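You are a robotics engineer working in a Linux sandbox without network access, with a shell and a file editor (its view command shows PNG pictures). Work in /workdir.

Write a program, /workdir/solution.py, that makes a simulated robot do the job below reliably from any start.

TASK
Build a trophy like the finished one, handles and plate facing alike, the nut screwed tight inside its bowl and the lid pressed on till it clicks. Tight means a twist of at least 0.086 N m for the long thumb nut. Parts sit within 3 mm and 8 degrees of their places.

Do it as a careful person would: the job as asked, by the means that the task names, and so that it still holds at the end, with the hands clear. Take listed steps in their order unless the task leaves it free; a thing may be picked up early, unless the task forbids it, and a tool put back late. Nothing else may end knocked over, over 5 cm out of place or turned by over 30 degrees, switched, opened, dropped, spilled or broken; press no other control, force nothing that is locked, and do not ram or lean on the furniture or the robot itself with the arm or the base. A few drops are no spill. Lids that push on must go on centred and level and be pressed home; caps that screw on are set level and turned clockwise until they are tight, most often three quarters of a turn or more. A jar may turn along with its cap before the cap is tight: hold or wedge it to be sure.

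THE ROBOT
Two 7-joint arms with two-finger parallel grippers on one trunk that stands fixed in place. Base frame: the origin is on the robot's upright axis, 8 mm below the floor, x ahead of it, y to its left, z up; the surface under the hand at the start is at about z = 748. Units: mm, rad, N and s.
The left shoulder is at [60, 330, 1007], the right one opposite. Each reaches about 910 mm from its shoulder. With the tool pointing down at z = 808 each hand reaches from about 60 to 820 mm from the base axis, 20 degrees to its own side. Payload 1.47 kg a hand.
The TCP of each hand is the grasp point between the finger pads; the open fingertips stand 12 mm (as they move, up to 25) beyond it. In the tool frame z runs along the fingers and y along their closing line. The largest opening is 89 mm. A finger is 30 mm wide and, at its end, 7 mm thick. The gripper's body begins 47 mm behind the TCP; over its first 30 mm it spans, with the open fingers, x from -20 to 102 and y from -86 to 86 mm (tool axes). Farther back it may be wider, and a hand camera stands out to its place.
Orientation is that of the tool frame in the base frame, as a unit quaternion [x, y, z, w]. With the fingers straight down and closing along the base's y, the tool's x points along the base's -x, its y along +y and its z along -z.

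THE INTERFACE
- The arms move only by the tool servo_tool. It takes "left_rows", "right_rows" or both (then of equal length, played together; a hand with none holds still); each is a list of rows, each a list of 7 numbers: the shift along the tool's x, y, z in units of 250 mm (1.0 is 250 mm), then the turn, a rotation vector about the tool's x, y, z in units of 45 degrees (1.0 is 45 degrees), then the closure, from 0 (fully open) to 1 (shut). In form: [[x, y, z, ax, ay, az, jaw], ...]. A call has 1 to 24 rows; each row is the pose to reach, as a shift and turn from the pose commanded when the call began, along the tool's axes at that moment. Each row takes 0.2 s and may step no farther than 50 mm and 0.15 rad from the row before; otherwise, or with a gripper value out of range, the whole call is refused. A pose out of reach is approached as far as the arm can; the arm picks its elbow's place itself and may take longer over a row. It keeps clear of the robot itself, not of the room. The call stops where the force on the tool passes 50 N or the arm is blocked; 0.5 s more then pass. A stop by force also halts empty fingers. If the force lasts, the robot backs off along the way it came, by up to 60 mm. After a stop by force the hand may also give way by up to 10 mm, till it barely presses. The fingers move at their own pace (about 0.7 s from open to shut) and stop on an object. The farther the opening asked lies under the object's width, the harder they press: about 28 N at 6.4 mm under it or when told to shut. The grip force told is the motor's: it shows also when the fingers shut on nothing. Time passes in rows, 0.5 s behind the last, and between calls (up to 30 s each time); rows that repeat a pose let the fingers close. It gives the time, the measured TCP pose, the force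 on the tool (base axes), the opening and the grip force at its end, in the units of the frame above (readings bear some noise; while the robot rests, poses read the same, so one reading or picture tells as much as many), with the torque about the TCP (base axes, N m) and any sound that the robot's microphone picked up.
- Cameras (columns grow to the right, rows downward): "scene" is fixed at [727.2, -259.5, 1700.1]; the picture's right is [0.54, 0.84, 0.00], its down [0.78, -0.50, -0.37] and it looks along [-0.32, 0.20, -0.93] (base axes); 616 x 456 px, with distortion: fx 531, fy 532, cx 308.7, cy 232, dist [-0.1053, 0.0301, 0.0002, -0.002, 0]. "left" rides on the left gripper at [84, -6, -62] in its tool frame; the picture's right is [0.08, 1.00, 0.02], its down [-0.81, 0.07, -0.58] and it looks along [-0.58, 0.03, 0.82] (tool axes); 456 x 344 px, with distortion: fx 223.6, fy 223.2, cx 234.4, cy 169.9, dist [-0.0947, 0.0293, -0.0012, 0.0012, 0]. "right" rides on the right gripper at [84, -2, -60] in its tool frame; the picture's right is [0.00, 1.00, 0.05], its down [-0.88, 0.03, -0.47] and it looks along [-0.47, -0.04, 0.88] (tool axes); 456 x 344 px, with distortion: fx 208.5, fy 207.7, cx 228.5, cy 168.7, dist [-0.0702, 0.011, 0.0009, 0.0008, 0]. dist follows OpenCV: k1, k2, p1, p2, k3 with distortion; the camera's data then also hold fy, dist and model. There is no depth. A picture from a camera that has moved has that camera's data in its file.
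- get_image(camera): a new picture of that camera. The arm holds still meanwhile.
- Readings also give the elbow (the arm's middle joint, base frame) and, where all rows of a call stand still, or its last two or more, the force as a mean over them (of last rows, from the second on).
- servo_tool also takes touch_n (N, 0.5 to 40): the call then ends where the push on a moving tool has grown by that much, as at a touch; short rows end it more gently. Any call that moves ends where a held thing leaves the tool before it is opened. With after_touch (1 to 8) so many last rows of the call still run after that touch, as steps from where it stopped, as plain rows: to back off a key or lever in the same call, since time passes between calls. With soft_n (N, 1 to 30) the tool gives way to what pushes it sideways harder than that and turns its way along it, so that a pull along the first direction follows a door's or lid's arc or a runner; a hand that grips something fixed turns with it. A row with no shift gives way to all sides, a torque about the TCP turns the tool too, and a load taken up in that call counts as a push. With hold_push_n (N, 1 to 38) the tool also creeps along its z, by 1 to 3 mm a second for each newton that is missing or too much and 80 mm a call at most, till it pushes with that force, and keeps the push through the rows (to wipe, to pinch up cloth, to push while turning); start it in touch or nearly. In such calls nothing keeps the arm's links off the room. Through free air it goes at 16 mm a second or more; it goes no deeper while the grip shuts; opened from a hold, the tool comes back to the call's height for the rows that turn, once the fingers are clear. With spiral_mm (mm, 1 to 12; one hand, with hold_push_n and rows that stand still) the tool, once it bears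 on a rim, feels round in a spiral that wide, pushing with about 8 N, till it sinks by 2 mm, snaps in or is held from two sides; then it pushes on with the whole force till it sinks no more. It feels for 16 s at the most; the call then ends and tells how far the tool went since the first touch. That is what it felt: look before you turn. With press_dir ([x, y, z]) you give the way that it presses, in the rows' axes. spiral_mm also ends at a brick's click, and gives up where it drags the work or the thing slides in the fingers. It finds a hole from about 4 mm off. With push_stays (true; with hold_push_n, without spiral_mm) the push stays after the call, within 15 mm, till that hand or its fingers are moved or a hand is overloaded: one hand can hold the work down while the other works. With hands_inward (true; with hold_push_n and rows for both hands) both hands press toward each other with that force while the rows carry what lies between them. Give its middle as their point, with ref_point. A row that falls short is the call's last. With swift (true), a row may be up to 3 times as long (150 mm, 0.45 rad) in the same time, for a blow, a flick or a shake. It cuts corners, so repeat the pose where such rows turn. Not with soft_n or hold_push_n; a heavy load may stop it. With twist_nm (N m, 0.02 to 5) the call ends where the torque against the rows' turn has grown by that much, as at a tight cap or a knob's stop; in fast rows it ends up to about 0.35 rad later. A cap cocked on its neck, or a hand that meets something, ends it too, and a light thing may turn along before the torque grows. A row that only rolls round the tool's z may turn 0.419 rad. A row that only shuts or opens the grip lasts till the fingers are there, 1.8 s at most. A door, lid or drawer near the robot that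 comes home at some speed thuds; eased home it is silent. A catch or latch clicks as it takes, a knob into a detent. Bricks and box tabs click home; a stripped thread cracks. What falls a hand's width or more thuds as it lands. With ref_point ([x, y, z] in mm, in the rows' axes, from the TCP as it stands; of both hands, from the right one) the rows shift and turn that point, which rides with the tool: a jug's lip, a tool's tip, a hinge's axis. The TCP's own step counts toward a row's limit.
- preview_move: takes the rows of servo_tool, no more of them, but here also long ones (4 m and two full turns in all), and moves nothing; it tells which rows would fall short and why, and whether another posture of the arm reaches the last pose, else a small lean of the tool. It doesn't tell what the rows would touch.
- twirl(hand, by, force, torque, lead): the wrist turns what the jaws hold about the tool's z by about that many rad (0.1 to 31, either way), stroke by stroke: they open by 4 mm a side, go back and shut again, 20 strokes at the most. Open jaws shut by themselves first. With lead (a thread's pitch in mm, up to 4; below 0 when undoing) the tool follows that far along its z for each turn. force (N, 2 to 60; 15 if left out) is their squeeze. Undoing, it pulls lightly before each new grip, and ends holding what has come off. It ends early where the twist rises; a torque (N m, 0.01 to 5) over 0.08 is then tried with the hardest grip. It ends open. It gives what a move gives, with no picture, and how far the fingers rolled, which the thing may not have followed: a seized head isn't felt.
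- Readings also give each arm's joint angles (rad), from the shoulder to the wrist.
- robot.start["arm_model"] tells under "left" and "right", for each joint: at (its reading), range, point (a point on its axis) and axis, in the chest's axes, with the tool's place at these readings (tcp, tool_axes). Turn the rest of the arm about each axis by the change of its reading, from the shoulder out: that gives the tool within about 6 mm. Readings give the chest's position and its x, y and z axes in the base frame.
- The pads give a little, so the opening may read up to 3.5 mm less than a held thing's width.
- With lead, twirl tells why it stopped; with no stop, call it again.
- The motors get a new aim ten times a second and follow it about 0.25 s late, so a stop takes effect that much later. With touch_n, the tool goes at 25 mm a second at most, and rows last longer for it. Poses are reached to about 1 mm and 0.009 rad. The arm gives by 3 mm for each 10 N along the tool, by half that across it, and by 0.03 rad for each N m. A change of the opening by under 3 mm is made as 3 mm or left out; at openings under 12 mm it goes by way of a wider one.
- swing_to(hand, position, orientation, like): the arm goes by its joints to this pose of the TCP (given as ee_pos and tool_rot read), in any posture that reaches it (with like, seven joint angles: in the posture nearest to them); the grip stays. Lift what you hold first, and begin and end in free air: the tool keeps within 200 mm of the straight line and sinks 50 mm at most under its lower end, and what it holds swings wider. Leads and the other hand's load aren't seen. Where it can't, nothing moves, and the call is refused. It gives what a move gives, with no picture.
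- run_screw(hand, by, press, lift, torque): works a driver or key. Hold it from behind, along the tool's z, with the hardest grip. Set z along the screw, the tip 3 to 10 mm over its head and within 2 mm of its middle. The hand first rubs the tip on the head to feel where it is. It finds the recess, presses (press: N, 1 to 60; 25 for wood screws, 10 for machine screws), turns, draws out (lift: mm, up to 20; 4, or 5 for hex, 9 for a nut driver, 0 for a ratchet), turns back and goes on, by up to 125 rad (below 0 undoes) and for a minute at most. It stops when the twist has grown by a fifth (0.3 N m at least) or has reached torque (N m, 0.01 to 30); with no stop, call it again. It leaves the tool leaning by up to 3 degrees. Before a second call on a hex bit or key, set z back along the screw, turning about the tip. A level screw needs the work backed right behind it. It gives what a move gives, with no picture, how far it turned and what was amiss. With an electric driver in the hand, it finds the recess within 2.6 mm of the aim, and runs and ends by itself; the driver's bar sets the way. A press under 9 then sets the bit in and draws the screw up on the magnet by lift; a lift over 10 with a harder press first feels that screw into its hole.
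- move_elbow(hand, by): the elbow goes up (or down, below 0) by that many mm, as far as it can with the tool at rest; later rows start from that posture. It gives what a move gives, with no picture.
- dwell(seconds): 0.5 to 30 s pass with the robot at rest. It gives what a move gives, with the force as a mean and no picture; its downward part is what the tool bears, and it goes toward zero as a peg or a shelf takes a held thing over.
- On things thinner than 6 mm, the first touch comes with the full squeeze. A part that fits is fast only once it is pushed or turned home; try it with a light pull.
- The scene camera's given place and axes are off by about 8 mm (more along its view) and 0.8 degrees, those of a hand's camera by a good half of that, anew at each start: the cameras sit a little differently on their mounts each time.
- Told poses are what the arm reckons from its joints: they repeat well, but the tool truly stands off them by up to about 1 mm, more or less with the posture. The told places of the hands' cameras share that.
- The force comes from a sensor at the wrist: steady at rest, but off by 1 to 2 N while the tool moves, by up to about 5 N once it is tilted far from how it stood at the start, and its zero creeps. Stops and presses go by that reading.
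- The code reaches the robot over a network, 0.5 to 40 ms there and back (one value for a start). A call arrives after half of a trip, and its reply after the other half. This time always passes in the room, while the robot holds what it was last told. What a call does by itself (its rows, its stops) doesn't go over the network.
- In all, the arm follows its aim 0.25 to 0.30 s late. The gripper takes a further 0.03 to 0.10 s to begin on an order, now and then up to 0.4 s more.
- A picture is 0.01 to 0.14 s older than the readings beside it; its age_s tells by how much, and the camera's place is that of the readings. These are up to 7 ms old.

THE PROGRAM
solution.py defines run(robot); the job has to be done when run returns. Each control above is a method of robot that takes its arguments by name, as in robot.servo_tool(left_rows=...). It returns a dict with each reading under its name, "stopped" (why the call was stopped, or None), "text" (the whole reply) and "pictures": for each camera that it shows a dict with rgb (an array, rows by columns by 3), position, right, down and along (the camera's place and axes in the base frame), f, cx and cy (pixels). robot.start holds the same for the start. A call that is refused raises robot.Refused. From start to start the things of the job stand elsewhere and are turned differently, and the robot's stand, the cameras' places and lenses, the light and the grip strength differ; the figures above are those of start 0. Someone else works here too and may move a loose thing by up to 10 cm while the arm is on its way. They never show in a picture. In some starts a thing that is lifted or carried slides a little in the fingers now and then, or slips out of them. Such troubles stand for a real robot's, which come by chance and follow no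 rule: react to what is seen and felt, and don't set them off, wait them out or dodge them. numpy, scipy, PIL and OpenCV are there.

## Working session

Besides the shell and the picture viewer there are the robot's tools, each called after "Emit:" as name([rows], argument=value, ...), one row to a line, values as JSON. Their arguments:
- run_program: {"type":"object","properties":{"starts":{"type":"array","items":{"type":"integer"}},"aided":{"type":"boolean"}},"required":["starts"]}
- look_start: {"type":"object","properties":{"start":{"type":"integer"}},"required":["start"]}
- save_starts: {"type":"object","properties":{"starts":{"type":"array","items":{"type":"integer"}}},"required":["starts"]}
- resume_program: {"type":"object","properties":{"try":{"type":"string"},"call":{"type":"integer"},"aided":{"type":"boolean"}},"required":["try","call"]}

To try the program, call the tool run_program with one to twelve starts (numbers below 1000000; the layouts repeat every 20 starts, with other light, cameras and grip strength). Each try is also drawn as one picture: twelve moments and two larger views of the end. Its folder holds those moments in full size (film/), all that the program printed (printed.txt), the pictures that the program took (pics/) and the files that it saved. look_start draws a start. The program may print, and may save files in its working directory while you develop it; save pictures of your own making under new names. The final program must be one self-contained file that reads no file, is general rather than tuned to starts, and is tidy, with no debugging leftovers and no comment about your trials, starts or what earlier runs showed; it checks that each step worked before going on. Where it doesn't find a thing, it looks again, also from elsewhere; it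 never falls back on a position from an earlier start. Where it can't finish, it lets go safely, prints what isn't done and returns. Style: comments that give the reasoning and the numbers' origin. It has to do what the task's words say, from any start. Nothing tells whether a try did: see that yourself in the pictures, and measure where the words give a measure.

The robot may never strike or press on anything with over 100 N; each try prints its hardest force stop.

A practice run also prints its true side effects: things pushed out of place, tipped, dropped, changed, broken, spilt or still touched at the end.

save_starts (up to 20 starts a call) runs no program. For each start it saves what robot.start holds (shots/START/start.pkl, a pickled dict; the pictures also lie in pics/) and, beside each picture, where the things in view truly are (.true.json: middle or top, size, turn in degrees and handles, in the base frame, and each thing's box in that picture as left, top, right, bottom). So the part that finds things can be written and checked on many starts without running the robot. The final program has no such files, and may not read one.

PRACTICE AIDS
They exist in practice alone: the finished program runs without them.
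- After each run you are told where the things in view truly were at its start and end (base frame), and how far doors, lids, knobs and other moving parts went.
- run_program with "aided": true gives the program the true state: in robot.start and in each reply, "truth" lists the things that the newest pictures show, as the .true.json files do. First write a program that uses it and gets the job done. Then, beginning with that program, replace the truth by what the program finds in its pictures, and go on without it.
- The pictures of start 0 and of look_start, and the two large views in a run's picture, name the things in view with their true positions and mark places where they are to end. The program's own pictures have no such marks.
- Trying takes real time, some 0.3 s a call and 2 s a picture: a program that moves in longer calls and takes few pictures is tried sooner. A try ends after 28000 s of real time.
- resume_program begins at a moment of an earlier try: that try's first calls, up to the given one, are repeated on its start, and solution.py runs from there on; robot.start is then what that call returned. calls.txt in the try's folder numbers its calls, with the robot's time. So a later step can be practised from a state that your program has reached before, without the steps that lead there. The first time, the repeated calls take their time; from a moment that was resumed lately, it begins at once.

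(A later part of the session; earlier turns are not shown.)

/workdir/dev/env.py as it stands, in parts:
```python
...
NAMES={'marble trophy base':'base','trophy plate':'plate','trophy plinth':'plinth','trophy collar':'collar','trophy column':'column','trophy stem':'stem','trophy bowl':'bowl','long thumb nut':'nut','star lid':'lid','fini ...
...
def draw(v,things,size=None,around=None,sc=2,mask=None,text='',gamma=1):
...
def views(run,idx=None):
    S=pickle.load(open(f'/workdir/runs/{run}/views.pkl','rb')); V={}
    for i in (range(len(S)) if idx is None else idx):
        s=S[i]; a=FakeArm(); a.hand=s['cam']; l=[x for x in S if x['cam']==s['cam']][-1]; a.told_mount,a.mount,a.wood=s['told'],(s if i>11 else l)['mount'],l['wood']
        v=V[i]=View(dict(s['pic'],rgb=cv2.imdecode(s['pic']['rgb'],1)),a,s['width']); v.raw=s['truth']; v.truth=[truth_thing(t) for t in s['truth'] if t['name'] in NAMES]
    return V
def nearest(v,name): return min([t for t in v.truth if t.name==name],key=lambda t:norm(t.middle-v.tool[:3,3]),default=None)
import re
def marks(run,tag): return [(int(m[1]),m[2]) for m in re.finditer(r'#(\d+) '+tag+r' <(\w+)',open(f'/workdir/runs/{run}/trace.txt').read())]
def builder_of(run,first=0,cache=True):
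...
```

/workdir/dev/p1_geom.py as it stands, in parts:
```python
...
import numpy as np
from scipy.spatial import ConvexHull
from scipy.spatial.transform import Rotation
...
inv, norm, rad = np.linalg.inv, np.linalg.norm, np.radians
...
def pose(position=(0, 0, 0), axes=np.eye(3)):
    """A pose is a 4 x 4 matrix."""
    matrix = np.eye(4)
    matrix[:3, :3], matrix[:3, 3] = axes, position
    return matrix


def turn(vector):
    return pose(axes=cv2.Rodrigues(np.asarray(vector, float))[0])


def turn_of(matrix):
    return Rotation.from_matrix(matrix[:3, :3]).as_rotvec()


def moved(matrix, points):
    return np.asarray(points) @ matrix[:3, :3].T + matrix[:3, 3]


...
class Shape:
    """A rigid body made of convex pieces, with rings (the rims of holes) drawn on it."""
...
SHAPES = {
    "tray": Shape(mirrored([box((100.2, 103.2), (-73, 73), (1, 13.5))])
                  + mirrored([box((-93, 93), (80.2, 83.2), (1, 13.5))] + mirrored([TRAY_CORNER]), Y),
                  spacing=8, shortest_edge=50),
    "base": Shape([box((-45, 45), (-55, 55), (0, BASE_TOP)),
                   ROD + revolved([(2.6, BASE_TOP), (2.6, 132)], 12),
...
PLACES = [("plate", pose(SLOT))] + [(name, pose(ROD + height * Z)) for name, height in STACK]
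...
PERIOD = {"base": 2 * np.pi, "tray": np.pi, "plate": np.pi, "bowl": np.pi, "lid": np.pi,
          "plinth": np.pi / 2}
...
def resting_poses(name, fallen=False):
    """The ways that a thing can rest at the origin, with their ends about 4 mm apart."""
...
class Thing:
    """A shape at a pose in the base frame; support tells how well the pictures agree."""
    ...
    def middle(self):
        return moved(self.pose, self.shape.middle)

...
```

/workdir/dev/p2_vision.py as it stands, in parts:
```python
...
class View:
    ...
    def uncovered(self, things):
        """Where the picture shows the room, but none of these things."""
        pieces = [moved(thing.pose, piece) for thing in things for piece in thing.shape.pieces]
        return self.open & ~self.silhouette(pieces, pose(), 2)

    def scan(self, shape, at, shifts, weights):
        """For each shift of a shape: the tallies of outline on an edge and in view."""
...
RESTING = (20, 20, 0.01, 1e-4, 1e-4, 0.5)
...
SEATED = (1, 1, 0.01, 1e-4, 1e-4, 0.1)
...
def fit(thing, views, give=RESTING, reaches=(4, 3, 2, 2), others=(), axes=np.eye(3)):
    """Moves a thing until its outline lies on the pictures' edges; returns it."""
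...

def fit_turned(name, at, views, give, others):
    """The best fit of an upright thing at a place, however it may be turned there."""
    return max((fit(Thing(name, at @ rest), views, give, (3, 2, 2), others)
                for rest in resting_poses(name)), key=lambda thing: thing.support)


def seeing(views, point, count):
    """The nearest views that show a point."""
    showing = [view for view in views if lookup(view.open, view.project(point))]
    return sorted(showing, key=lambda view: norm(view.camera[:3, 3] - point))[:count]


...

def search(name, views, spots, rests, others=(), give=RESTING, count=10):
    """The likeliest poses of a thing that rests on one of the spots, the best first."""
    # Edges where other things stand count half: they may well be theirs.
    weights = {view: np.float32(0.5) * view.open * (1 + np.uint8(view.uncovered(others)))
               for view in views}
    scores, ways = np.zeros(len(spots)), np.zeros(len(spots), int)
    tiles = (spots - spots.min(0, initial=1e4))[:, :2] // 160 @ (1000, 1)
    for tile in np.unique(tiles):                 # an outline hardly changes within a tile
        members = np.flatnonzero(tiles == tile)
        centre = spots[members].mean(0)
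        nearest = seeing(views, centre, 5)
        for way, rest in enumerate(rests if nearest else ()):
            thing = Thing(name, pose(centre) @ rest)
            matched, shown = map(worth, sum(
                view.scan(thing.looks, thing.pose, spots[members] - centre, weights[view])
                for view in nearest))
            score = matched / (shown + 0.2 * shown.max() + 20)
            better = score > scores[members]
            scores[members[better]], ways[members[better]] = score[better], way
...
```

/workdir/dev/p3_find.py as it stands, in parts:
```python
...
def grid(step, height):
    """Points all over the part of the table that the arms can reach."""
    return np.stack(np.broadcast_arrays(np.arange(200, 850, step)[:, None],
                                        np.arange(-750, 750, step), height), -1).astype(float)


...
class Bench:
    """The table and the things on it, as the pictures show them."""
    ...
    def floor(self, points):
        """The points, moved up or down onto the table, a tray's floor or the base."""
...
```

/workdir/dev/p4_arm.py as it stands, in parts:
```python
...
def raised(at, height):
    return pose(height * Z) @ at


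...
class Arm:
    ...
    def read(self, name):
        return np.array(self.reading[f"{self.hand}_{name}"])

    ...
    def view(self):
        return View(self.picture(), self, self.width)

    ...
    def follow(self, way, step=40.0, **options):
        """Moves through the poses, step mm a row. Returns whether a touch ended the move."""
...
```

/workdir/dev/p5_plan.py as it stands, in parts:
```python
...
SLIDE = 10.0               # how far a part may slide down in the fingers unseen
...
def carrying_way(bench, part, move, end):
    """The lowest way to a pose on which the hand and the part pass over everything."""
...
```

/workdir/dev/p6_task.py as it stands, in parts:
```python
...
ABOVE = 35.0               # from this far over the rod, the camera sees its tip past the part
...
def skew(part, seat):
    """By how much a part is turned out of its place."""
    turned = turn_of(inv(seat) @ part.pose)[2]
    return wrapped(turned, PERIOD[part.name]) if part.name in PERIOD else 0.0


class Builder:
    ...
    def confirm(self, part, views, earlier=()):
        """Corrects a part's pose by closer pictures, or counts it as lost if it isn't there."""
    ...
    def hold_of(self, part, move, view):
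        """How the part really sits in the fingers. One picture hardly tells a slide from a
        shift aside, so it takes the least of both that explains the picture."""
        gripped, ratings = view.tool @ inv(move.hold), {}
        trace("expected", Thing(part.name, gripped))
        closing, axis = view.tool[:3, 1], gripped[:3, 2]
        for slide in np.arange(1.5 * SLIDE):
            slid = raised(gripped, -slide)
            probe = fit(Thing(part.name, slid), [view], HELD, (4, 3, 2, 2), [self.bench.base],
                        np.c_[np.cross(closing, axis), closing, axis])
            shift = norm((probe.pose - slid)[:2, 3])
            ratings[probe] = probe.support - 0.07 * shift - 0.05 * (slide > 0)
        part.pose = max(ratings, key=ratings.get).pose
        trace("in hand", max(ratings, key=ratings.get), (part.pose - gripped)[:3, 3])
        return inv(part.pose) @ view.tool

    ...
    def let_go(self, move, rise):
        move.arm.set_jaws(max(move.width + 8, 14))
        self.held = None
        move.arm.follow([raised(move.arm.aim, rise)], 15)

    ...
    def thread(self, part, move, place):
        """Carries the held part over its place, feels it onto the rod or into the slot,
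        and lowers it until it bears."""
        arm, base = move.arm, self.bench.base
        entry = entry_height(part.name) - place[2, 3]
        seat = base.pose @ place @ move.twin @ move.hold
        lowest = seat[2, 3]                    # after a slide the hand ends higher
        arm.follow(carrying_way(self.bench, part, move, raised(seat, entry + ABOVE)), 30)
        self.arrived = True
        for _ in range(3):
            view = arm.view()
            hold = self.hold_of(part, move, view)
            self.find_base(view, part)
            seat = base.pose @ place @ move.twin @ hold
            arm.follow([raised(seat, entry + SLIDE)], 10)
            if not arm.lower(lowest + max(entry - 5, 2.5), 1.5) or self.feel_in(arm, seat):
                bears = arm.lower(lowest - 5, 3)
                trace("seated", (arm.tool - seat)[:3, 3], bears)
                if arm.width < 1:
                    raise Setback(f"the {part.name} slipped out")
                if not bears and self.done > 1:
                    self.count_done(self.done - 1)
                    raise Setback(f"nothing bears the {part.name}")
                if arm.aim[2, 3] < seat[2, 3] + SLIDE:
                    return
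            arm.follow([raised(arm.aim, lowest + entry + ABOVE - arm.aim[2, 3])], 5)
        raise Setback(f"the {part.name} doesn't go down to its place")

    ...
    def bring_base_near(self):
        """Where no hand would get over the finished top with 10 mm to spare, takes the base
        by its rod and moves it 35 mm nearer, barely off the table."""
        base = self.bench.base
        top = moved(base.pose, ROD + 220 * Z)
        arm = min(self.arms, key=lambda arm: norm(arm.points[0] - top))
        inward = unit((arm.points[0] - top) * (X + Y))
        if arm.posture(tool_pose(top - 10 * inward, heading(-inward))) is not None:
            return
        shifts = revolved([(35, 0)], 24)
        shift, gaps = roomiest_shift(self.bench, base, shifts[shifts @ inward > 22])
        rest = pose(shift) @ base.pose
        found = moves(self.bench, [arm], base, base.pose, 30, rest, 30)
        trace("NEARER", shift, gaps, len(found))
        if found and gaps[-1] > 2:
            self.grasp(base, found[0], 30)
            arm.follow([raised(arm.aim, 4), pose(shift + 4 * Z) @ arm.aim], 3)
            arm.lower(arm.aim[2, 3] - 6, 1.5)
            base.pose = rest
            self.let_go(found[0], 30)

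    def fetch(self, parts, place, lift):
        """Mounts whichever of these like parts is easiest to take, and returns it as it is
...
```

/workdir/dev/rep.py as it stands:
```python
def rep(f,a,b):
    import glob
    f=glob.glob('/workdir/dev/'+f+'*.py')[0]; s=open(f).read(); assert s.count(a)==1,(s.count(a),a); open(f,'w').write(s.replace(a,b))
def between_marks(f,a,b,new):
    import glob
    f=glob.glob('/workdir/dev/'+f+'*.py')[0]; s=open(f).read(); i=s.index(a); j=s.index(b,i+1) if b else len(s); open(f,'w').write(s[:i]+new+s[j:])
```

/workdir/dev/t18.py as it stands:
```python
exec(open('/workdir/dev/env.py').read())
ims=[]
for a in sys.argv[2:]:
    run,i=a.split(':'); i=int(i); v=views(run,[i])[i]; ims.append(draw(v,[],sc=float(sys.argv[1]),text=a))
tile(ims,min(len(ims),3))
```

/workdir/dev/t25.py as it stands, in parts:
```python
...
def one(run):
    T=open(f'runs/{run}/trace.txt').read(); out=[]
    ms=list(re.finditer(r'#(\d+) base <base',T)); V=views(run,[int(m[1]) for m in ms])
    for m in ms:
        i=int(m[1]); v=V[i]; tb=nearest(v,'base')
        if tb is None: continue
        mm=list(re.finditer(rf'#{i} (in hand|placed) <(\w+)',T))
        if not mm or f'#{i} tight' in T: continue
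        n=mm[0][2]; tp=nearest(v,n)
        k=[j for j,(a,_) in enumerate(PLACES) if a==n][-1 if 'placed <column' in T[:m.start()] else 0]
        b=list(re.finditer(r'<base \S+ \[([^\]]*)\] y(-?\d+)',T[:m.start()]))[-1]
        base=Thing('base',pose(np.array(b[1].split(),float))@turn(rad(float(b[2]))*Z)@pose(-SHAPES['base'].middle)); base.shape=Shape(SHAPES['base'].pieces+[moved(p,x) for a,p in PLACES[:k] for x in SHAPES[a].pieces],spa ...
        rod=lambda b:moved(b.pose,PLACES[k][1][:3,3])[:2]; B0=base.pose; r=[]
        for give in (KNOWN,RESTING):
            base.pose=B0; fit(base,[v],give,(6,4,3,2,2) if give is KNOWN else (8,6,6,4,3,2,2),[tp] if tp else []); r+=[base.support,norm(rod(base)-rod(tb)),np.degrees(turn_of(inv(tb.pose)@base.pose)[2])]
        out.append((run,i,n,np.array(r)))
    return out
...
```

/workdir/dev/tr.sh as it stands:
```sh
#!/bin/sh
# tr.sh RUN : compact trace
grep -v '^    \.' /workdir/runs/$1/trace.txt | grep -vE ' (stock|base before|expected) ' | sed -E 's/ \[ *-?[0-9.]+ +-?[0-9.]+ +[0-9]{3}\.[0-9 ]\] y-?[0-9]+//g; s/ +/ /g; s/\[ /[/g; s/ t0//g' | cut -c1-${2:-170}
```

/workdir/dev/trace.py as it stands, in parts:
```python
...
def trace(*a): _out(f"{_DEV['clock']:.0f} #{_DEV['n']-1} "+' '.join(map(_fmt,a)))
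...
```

View /workdir/view/s.png

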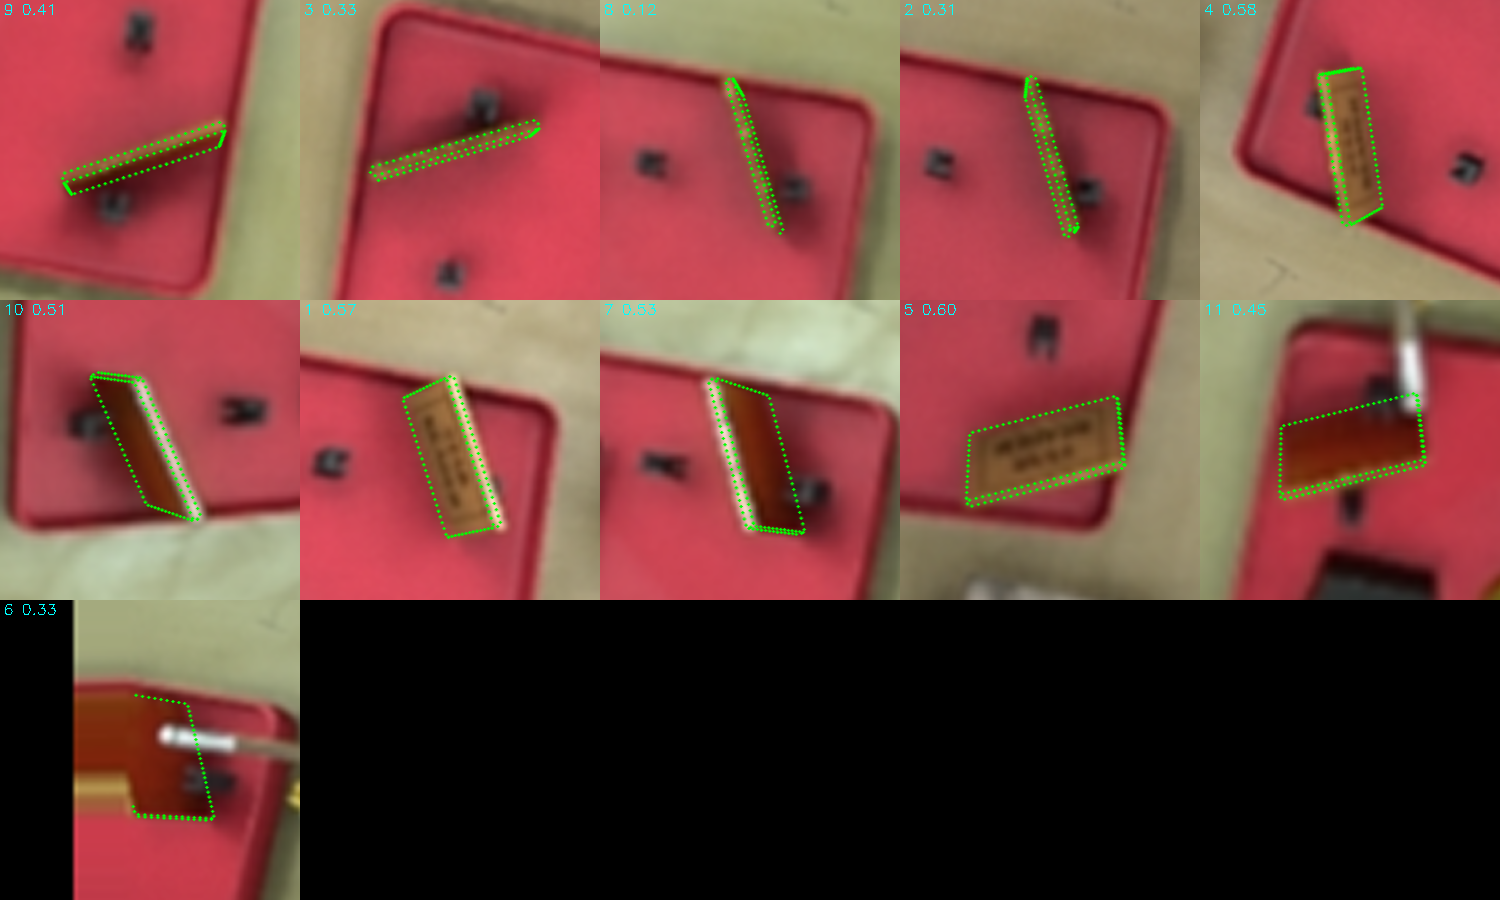

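```bash
cd /workdir && cat > dev/t29.py <<'E'
"rank of the true part in the coarse scan, for several view counts"
exec(open('/workdir/dev/env.py').read())
from multiprocessing import Pool
cv2.setNumThreads(1)
def scores_of(name,views,spots,rests,others,n):
    weights = {view: np.float32(0.5) * view.open * (1 + np.uint8(view.uncovered(others))) for view in views}
    scores=np.zeros(len(spots)); tiles = (spots - spots.min(0, initial=1e4))[:, :2] // 160 @ (1000, 1)
    for tile in np.unique(tiles):
        members = np.flatnonzero(tiles == tile); centre = spots[members].mean(0); nearest = seeing(views, centre, n)
        for way, rest in enumerate(rests if nearest else ()):
            thing = Thing(name, pose(centre) @ rest)
            matched, shown = map(worth, sum(view.scan(thing.looks, thing.pose, spots[members] - centre, weights[view]) for view in nearest))
            scores[members]=np.maximum(scores[members],matched / (shown + 0.2 * shown.max() + 20))
    return scores
def one(run):
    V=list(views(run,range(12)).values()); T={}
    for v in V:
        for r,t in zip([r for r in v.raw if r['name'] in NAMES],v.truth): T[r['name'],round(t.middle[1]/80)*('collar' in t.name)]=t
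    T=list(T.values()); b=Bench.__new__(Bench); b.base=[t for t in T if t.name=='base'][0]; b.table=b.base.pose[2,3]; b.trays=[t for t in T if t.name=='tray']
    spots = b.floor(grid(3, b.table).reshape(-1, 3)); spots = spots[np.min([norm(spots - tray.middle, axis=1) for tray in b.trays], 0) < 350]; s=run
    for name in ('plate','nut','stem'):
        t=[t for t in T if t.name==name][0]; s+=' | '+name
        for n in (5,8,12):
            t0=time.time(); sc=scores_of(name,V,spots,resting_poses(name,name=='nut'),[x for x in T if x is not t and x.name!='nut'],n); r=None; best=0
            for k in range(40):
                j=sc.argmax(); d=norm((spots[j]-t.middle)[:2])
                if d<6 and r is None: r,own=k,sc[j]
                elif d>25: best=max(best,sc[j])
                sc[norm((spots - spots[j])[:, :2], axis=1) < 7] = 0
            s+=f" {r}:{own/best if r is not None else 0:.2f}"
        s+=f' t{time.time()-t0:.0f}'
    return s
for o in Pool(2).imap(one,sys.argv[1:]): print(o,flush=True)
E
export OMP_NUM_THREADS=1 OPENBLAS_NUM_THREADS=1; time python3 dev/t29.py $(cd runs; ls -d 019_start2* 018* 017_start{40,46,57})
```

```text
017_start40 | plate 0:1.16 0:1.36 0:1.36 t4 | nut 0:1.30 0:1.36 0:1.36 t6 | stem 0:2.11 0:2.32 0:2.32 t0
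017_start46 | plate 2:0.94 0:1.34 0:1.32 t4 | nut 0:1.34 0:1.31 0:1.31 t6 | stem 0:2.40 0:2.37 0:2.37 t0
017_start57 | plate 3:0.95 0:1.07 0:1.12 t5 | nut 0:1.30 0:1.23 0:1.23 t7 | stem 0:1.94 0:2.01 0:2.01 t0
018_start41 | plate 0:1.00 0:1.11 0:1.11 t5 | nut 1:0.87 1:0.85 1:0.85 t7 | stem 0:2.45 0:2.41 0:2.28 t0
018_start47 | plate 16:0.72 1:0.95 0:1.04 t4 | nut 0:1.13 0:1.16 0:1.16 t6 | stem 0:2.73 0:2.73 0:2.73 t0
018_start50 | plate 0:1.02 3:0.92 3:0.92 t5 | nut 1:0.99 2:0.95 2:0.95 t8 | stem 0:2.44 0:2.19 0:2.16 t0
018_start52 | plate 1:0.96 1:0.93 1:0.93 t5 | nut 0:1.04 0:1.22 0:1.24 t8 | stem 0:2.29 0:2.30 0:2.30 t0
018_start53 | plate 0:1.05 0:1.07 0:1.03 t6 | nut 1:0.92 1:0.86 1:0.86 t8 | stem 0:2.34 0:2.59 0:2.57 t0
018_start56 | plate 0:1.29 0:1.64 0:1.64 t6 | nut 0:1.02 0:1.07 0:1.03 t8 | stem 0:2.05 0:2.10 0:2.01 t0
018_start58 | plate 0:1.19 0:1.08 0:1.08 t5 | nut 1:0.95 1:0.95 1:0.95 t7 | stem 0:1.55 0:1.59 0:1.66 t0
018_start59 | plate 0:1.07 0:1.36 0:1.42 t5 | nut 0:1.27 0:1.24 0:1.24 t8 | stem 0:2.47 0:2.54 0:2.54 t0
019_start22 | plate 5:0.88 0:1.04 0:1.18 t5 | nut 0:1.37 0:1.25 0:1.27 t7 | stem 0:1.83 0:1.82 0:1.82 t0
019_start24 | plate 0:1.36 0:1.45 0:1.45 t5 | nut 0:1.00 0:1.03 0:1.03 t7 | stem 0:2.12 0:2.18 0:2.18 t0
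019_start28 | plate 15:0.68 3:0.81 2:0.86 t5 | nut 0:1.12 0:1.25 0:1.25 t7 | stem 0:1.93 0:2.16 0:2.16 t0
real	3m52.177s
user	7m38.507s
sys	0m0.484s
```

```bash
cd /workdir && python3 - <<'E'
import sys; sys.path.insert(0,'/workdir/dev')
from rep import *
s=open('dev/p2_vision.py').read()
if 'seeing(views, centre, 5)' in s:
    rep('p2','seeing(views, centre, 5)','seeing(views, centre, 12)')
    rep('p2','give=RESTING, count=10)','give=RESTING, count=25)')
E
for r in 58 47 22; do echo == $r; sh dev/tr.sh 019_start$r 110 | grep -E 'FAULT|CAUGHT|sideways|spiral|seated|SETBACK|SNAP' | sed -E 's/^[0-9]+ #[0-9]+ //' | tr '\n' ';' | sed 's/FAULT/\n/g'; echo; done; python3 dev/t18.py 1.5 019_start24:16 019_start24:17 019_start24:18
```

```text
== 58

 base none 0;SETBACK the base isn't where it was;
 base none 0;
 plate slide seen 6;SETBACK the base isn't where it was;
 plate slide unseen 6;seated [0.4 0.1 10.4] True;seated [0.6 0.3 1.6] True;
 plinth slide unseen 6;seated [0.6 0.1 106.6] True;seated [0.3 -0.5 1. ] True;
 collar aim off 0;CAUGHT 103.92;spiral [-0.3 -2.7 23.8];seated [-0.1 -1.9 0.1] True;
 column unseen and off 4;seated [0.9 -1. 71.9] True;seated [0.4 0.5 1.6] True;
 collar slide unseen 0;seated [0.7 0.2 -4.6] False;SETBACK nothing bears the collar;
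 collar unseen and off 0;CAUGHT 53.88;spiral [1.9 1.6 0.4];seated [2.8 1.7 0.4] True;
 stem unseen and off 0;CAUGHT 45.46;spiral [-1.2 -1.1 -0.9];seated [-1.3 -1. -0.9] True;
 bowl unseen and off 7;seated [0.7 0.5 7.3] True;
 bowl none 0;
 nut unseen and off 6;CAUGHT 12.11;spiral [3.2 -2. 6.5];seated [3.3 -2. 6.4] True;
 lid slide seen 6;CAUGHT 2.21;sideways True [-0.3 -0.3 -0.1] [1.9 0.8 0.1];seated [0. 0.2 2. ] True;SNAP 20;
== 47

 plate slide seen 6;SETBACK stopped in row 4 (left hand): the held thing left the tool; the commanded pose is now the meas;
 plate unseen and off 6;CAUGHT 19.99;spiral [-3.4 -1.1 6.3];seated [-3.4 -1.3 6.3] True;
 plinth slide seen 6;seated [-0.3 -0.1 4.2] True;
 collar slide seen 0;seated [-0.1 0.3 -0.3] True;
 column aim off 0;seated [0.4 -0.9 47.5] True;seated [0.2 0.1 -0.5] True;
 collar aim off 0;CAUGHT 52.64;spiral [-0.6 -0.2 0.1];seated [-0.5 -0.3 0.1] True;
 stem unseen and off 0;seated [-0.5 -0.2 0.7] True;
 bowl unseen and off 7;CAUGHT 29.15;spiral [-0.8 2.1 7.5];seated [-0.3 1.9 7.5] True;
 nut unseen and off 6;CAUGHT 12.18;spiral [1. 2.9 5.8];seated [1. 2.9 5.8] True;
 lid slide unseen 6;CAUGHT 6.96;sideways True [0.4 -1. 0.2] [0.5 2.4 -0.8];seated [1. -0.5 7.1] True;SNAP 20;
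== 22

 plate slide seen 6;seated [-0.2 0.2 1.9] True;
 plinth unseen and off 6;CAUGHT 122.75;spiral [0.1 2.9 43.9];seated [-0.3 3.2 7.4] True;
 collar slide unseen 0;seated [0.4 -0.4 0.4] True;
 column slide unseen 4;seated [0.2 -0.2 4. ] True;
 collar unseen and off 0;CAUGHT 54.13;spiral [-1.6 -1.3 -0.1];seated [-1.5 -1.3 -0.1] True;
 stem unseen and off 0;seated [-0.9 0.9 29.6] True;seated [-0.4 0.1 -0.5] True;
 bowl aim off 0;CAUGHT 22.08;spiral [-0.2 2.5 0.3];seated [-0.1 2.7 0.3] True;
 bowl none 0;
 bowl none 0;
 nut slide seen 6;CAUGHT -1.41;sideways True [0.6 1. 0. ] [1.4 -1.4 0.7];seated [-0. 0. -1.2] True;
 lid slide seen 6;CAUGHT 1.68;sideways True [0. -1.8 0.6] [0.4 0.9 1.3];seated [0.3 0.1 2. ] True;SNAP 20;
```

View /workdir/view/s.png

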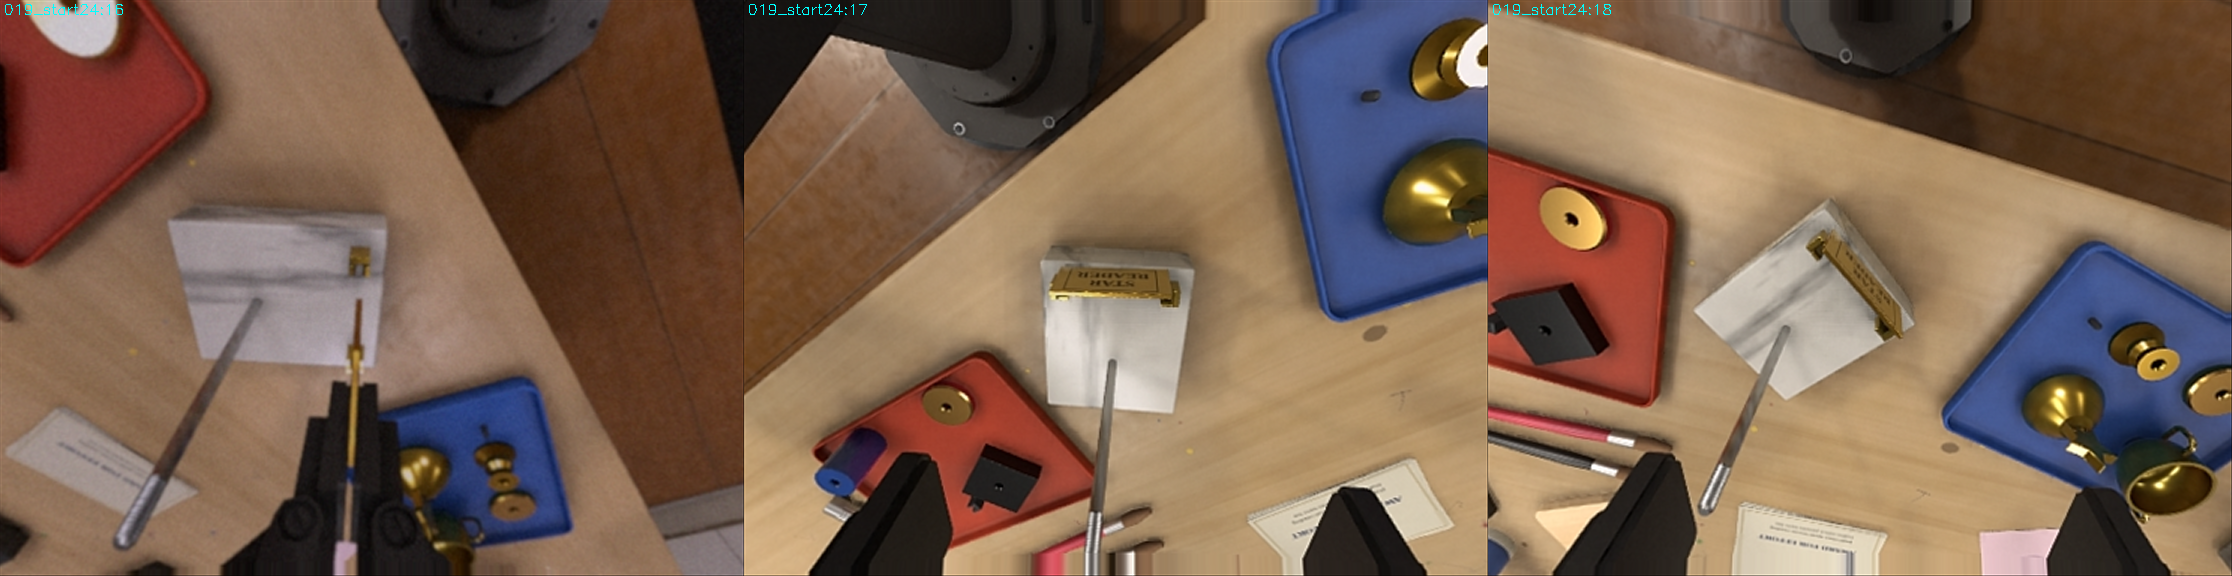

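```bash
cd /workdir && python3 - <<'E'
import sys; sys.path.insert(0,'/workdir/dev')
from rep import *
rep('p6','''                if arm.aim[2, 3] < seat[2, 3] + SLIDE:
                    return
''','''                # The plate can also go down outside its posts, 6 mm across from the slot.
                if arm.aim[2, 3] < seat[2, 3] + SLIDE and abs((inv(seat) @ arm.aim)[1, 3]) < 3.5:
                    return
''')
E
grep -B14 'SETBACK nothing bears' runs/019_start58/trace.txt | sed -E 's/q\[[^]]*\]//; s/ +/ /g' | cut -c1-150; echo; sh dev/tr.sh 019_start22 110 | grep -A18 'FAULT bowl aim' | grep -v 'base <'; grep -A12 'FAULT bowl none' runs/019_start22/trace.txt | sed -E 's/ +/ /g' | cut -c1-130 | head -13;  sh dev/tr.sh 019_start58 110 | grep -A12 'FAULT bowl uns' | grep -v 'base <'
```

```text
597 #72 confirm <collar 0.86 [642.8 27.8 750. ] y0 t0 E[-1.2 -1.2 -0. ] t0>
 . 598.7 r [644.3 28.2 770.8] e[ 0.7 -0.3 0.3] r2 F[ 0.1 0. -0.4] w40.3 
599 #72 gripped 40.30 21.3
 . 600.1 r [644.2 28.4 785.3] e[ 0.6 -0.1 -0.2] r2 F[ 0.3 0.2 -0.3] w40.3 
 . 601.4 r [643.9 28.6 840.3] e[ 0.3 0.1 -0.2] r2 F[-0.1 -0.1 -0.7] w40.3 
 . 606.0 r [694.5 -89.6 950.5] e[0.5 0.5 0.3] r4 F[ 0.5 0.6 -0.6] w39.6 
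 . 607.0 r [696.3 -98.8 950.5] e[0.2 0.3 0.3] r7 F[ 0.2 0.3 -0.6] w39.6 
607 #73 expected <collar 0.00 [696.5 -99. 930.1] y-257 t0 E[ 0.5 -1. -4.9] t0>
607 #73 in hand <collar 0.39 [696.3 -98.9 928.1] y-257 t0 E[ 0.3 -0.9 -6.9] t0> [-0.1 0.2 -2. ]
607 #73 base <base 0.75 [ 685.1 -107.2 816.3] y-55 t0 E[ 0.1 -0.2 -0.7] t0 dy0> 
 . 608.3 r [697.2 -99.3 925.8] e[ 0.6 -0. 0.6] r4 F[ 0.2 0.1 -0.5] w39.6 
 . 610.8 r [696.7 -99.1 910. ] e[ 0.1 0.2 -0.2] r4 F[ 0. 0.1 -0.7] w39.6 ['touch_n'] 
 . 615.2 r [697.3 -99.1 855.9] e[0.7 0.2 0.4] r4 F[ 0.2 -0.1 0.3] w39.6 ['touch_n'] 
615 #73 seated [ 0.7 0.2 -4.6] False
615 #73 SETBACK nothing bears the collar

360 #38 FAULT bowl aim off 0
368 #39 confirm <bowl 0.82 E[-0.3 -0.2 -0.2] dy0>
373 #40 confirm <bowl 0.78 E[0.5 -0.1 -0.2] dy1>
375 #40 gripped 57.60 24.0
386 #41 in hand <bowl 0.68 E[-0.1 -0.2 -0.1] t1 dy-1> [-0.5 0.3 0.2]
391 #41 CAUGHT 22.08
395 #41 spiral [-0.2 2.5 0.3]
396 #41 seated [-0.1 2.7 0.3] True
400 #42 placed <bowl 0.66 E[0.4 -0.4 -0.3] dy5>
400 #42 FAULT bowl none 0
409 #43 confirm <bowl 0.56 E[0. -0.7 -0.3] dy4>
415 #44 confirm <bowl 0.69 E[-0.6 -0.6 -0.3] dy4>
416 #44 gripped 57.60 24.5
424 #45 placed <bowl 0.56 E[-0.6 0.4 -0.3] dy-1>
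424 #45 FAULT bowl none 0
428 #46 confirm <bowl 0.63 E[-0.8 0.2 -0.3] dy0>
400 #42 FAULT bowl none 0
 . 401.7 r [ 475.7 76.8 1050.1] e[-0.2 0.1 0.1] r0 F[ 0.1 -0.4 0.2] w88.8 q[ 1.1 0.4 -0.5 1.3 0.2 1.5 0.9] 
 . 404.6 r [ 300. -520.3 1099.7] e[ 0. -0.3 -0.3] r3 F[0. 0. 0.2] w88.8 q[-0.6 -0.6 -0. 2.2 -0. 1.5 -0.1] 
 . 407.4 l [ 475.8 77.4 1049.7] e[ 0.4 0.8 -0.3] r5 F[-0.3 0.3 0.2] w88.8 q[ 0.4 0. 0.1 1.8 -0. 1.3 0.4] 
 . 409.3 l [475.2 77.2 973.9] e[-0.2 0.6 -0.1] r2 F[-0.5 0.1 -0.2] w88.8 q[ 0.4 0.1 0.1 2. -0. 1.1 0.4] 
409 #43 confirm <bowl 0.56 [475. 76.3 880.7] y-10 t0 E[ 0. -0.7 -0.3] t0 dy4>
 . 410.5 l [475.1 76.2 973.8] e[ 0.1 -0.1 -0.2] r4 F[-0.3 0.1 0. ] w73.7 q[ 0.4 0.1 0.1 2. -0. 1.1 0.4] 
 . 414.7 l [475.3 75.8 903.9] e[ 0.3 -0.5 -0.1] r4 F[-0.4 0.5 0. ] w73.7 q[ 0.4 0.1 0.1 2.1 -0. 0.9 0.4] ['touch_n'] 
415 #44 confirm <bowl 0.69 [474.4 76.4 880.7] y-10 t0 E[-0.6 -0.6 -0.3] t0 dy4>
 . 416.2 l [475.2 75.8 903.9] e[ 0.2 -0.5 -0.1] r4 F[-0.3 0.5 0.1] w57.6 q[ 0.4 0.1 0.1 2.1 -0. 0.9 0.4] 
416 #44 gripped 57.60 24.5
 . 417.0 l [475.1 75.8 903.9] e[ 0.1 -0.4 -0.1] r4 F[-0.4 0.2 0.2] w57.6 q[ 0.4 0.1 0.1 2.1 -0. 0.9 0.3] 
 . 417.9 l [475.2 75.8 903.9] e[ 0.2 -0.4 -0.1] r4 F[-0.3 0.3 0.1] w66.5 q[ 0.4 0.1 0.1 2.1 -0. 0.9 0.3] 
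796 #94 FAULT bowl unseen and off 7
803 #95 confirm <bowl 0.79 E[-0.1 -1.2 0. ] dy0>
809 #96 confirm <bowl 0.73 E[0.1 -2.1 0. ] dy0>
811 #96 gripped 57.70 20.8
820 #97 in hand <bowl 0.80 E[0.1 -0.7 1. ] dy-0> [-0.4 0.5 -5.9]
831 #97 seated [0.7 0.5 7.3] True
834 #98 placed <bowl 0.73 E[0.2 -1.4 -0. ] dy-2>
834 #98 FAULT bowl none 0
841 #99 confirm <bowl 0.77 E[-0.5 -0.4 -0. ] dy-0>
847 #100 confirm <bowl 0.81 E[-0.8 -0.1 -0. ] dy-0>
848 #100 gripped 57.70 20.7
```

```bash
cd /workdir && grep -hE '(confirm|placed) <bowl' runs/01[789]*/trace.txt | sed -E 's/.*(confirm|placed).*dy(-?[0-9]+)>.*/\1 \2/' | sort | uniq -c | tr '\n' ';'; cat > /tmp/t.py <<'E'
exec(open('/workdir/dev/env.py').read())
ims=[]
for run,i in (('019_start22',42),('019_start22',44),('019_start58',98)):
    v=views(run,[i])[i]; t=nearest(v,'bowl')
    print([f"{a}:{p.support:.2f}/{np.degrees(turn_of(inv(t.pose)@p.pose)[2]):.1f}" for a in range(-6,7,2) for p in [fit(Thing('bowl',t.pose@turn(rad(a)*Z)),[v],SEATED,(3,2,2))]])
    p=fit(Thing('bowl',t.pose),[v],(3,3,.01,1e-4,1e-4,1e-4))
    ims+=[draw(v,[p],size=600,around=t.corners)]
tile(ims,3)
E
python3 /tmp/t.py
```

```text
     12 confirm -0;      5 confirm -1;      1 confirm -4;      1 confirm -89;     20 confirm 0;      3 confirm 1;      2 confirm 4;      1 confirm 84;     10 placed -0;      4 placed -1;      2 placed -2;     13 placed 0;      7 placed 1;      1 placed 5;['-6:0.59/-5.6', '-4:0.59/-3.7', '-2:0.62/-0.6', '0:0.66/0.4', '2:0.65/1.3', '4:0.64/4.4', '6:0.61/6.0']
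['-6:0.68/-4.5', '-4:0.66/-3.8', '-2:0.69/-0.3', '0:0.71/0.4', '2:0.69/2.2', '4:0.68/4.5', '6:0.68/6.4']
['-6:0.54/-5.5', '-4:0.54/-3.6', '-2:0.57/-2.1', '0:0.55/-0.2', '2:0.56/1.2', '4:0.56/4.0', '6:0.58/4.2']
```

View /workdir/view/s.png

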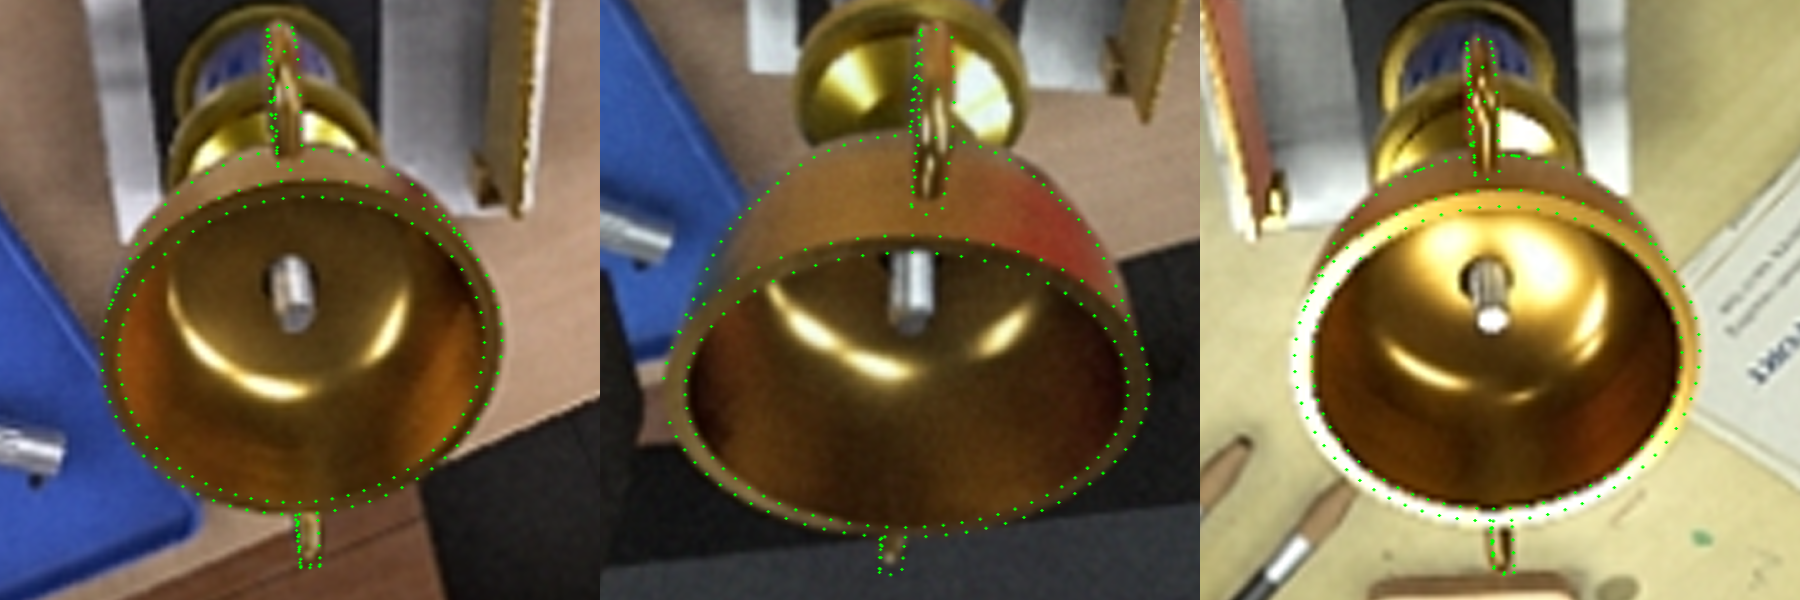

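```bash
cd /workdir && python3 - <<'E'
import sys; sys.path.insert(0,'/workdir/dev')
from rep import *
between_marks('p2','def fit_turned(','def seeing(','''def fit_turned(name, at, views, give, others):
    """The fit of an upright thing at a place, however it may be turned there. The gleam on
    a thin handle gives false fits to both sides, so neighbouring turns vote together."""
    turns = [at @ turn(angle * Z) for angle in np.arange(0, PERIOD.get(name, 0.01), rad(1.5))]
    supports = [fit(Thing(name, turned), views, give, (2,), others).support for turned in turns]
    best = gaussian_filter1d(supports, 2, mode="wrap").argmax()
    return fit(Thing(name, turns[best]), views, give, (3, 2, 2), others)


''')
rep('p1','from scipy.spatial import','from scipy.ndimage import gaussian_filter1d\nfrom scipy.spatial import')
rep('p6','for slide in np.arange(1.5 * SLIDE):','for slide in np.arange(-0.7 * SLIDE, 1.5 * SLIDE):')
rep('p6','0.05 * (slide > 0)','0.05 * (slide != 0)')
rep('p6','''        seat = base.pose @ place @ move.twin @ move.hold
        lowest = seat[2, 3]                    # after a slide the hand ends higher
        arm.follow(carrying_way(self.bench, part, move, raised(seat, entry + ABOVE)), 30)
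''','''        planned = base.pose @ place @ move.twin @ move.hold
        arm.follow(carrying_way(self.bench, part, move, raised(planned, entry + ABOVE)), 30)
''')
rep('p6','''            seat = base.pose @ place @ move.twin @ hold
''','''            seat = base.pose @ place @ move.twin @ hold
            lowest = min(seat[2, 3], planned[2, 3])
''')
rep('p6','lowest + entry + ABOVE - arm.aim','planned[2, 3] + entry + ABOVE - arm.aim')
rep('p6','''            self.let_go(found[0], 30)
''','''            self.let_go(found[0], 30)
            self.confirm(base, [arm.view()])
''')
E
cat > dev/t30.py <<'E'
"placed checks: old and new yaw search"
exec(open('/workdir/dev/env.py').read())
from multiprocessing import Pool
cv2.setNumThreads(1)
def old(name, at, views, give, others): return max((fit(Thing(name, at @ rest), views, give, (3, 2, 2), others) for rest in resting_poses(name)), key=lambda thing: thing.support)
def one(run):
    T=open(f'runs/{run}/trace.txt').read(); out=[]
    ms=list(re.finditer(r'#(\d+) placed <(plate|plinth|bowl|lid)',T)); V=views(run,[int(m[1]) for m in ms])
    for m in ms:
        i,n=int(m[1]),m[2]; v=V[i]; tp=nearest(v,n); k=[a for a,_ in PLACES].index(n)
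        b=list(re.finditer(r'<base \S+ \[([^\]]*)\] y(-?\d+)',T[:m.start()]))[-1]
        base=Thing('base',pose(np.array(b[1].split(),float))@turn(rad(float(b[2]))*Z)@pose(-SHAPES['base'].middle)); base.shape=Shape(SHAPES['base'].pieces+[moved(p,x) for a,p in PLACES[:k] for x in SHAPES[a].pieces],spacing=3.5)
        r=[]
        for f in (old,fit_turned):
            p=f(n,base.pose@PLACES[k][1],[v],SEATED,[base]); there=tp is not None and norm(p.middle-tp.middle)<5
            r+=[p.support,np.degrees(skew(p,tp.pose)) if there else 0]
        out.append((n,there,*r))
    return out
R=sum(Pool(2).map(one,sys.argv[1:]),[])
for n in ('plate','plinth','bowl','lid'):
    for there in (True,False):
        A=np.array([r[2:] for r in R if r[:2]==(n,there)])
        if len(A): print(n,there,len(A),*([np.sort(A[:,0])[:4],np.sort(A[:,2])[:4],np.sort(abs(A[:,1]))[-4:],np.sort(abs(A[:,3]))[-4:]] if there else [np.sort(A[:,0])[-3:],np.sort(A[:,2])[-3:]]))
E
export OMP_NUM_THREADS=1 OPENBLAS_NUM_THREADS=1; time python3 dev/t30.py $(cd runs; ls -d 01[789]*)
```

```text
plate True 20 [0.34 0.37 0.4  0.46] [0.33 0.35 0.39 0.42] [2.56 3.55 4.01 4.07] [4.22 4.47 4.69 4.72]
plate False 31 [0.33 0.34 0.36] [0.33 0.34 0.34]
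plinth True 18 [0.83 0.84 0.88 0.88] [0.83 0.84 0.87 0.87] [0.39 0.42 0.45 0.52] [0.35 0.43 0.46 0.59]
plinth False 2 [0.06 0.08] [0.06 0.08]
bowl True 37 [0.41 0.53 0.55 0.55] [0.4  0.53 0.55 0.55] [1.3 1.4 2.  2.2] [1.   1.12 1.15 1.7 ]
lid True 16 [0.55 0.56 0.57 0.57] [0.42 0.54 0.56 0.56] [2.46 2.93 4.62 4.79] [1.93 2.33 2.35 2.44]
lid False 4 [0.32 0.34 0.34] [0.29 0.32 0.34]
real	0m15.436s
user	0m28.280s
sys	0m0.453s
```

```bash
cd /workdir && cat > /tmp/t.py <<'E'
exec(open('/workdir/dev/env.py').read())
ims=[]
for run in sys.argv[1:]:
    T=open(f'runs/{run}/trace.txt').read()
    for m in re.finditer(r'#(\d+) placed <plate 0\.[345]',T):
        i=int(m[1]); v=views(run,[i])[i]; tp=nearest(v,'plate')
        b=list(re.finditer(r'<base \S+ \[([^\]]*)\] y(-?\d+)',T[:m.start()]))[-1]
        base=Thing('base',pose(np.array(b[1].split(),float))@turn(rad(float(b[2]))*Z)@pose(-SHAPES['base'].middle))
        p=fit_turned('plate',base.pose@PLACES[0][1],[v],SEATED,[base])
        if tp is not None and norm(p.middle-tp.middle)<5:
            q=fit(Thing('plate',base.pose@PLACES[0][1]),[v],SEATED,(4,3,2,2),[base])
            ims.append(draw(v,[q,base],size=400,around=p.corners,text=f'{p.support:.2f} {q.support:.2f} {moved(inv(tp.pose),q.pose[:3,3])}'))
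tile(ims[:8],4)
E
python3 /tmp/t.py $(cd runs; ls -d 01[789]*)
```

```text
(no output)
```

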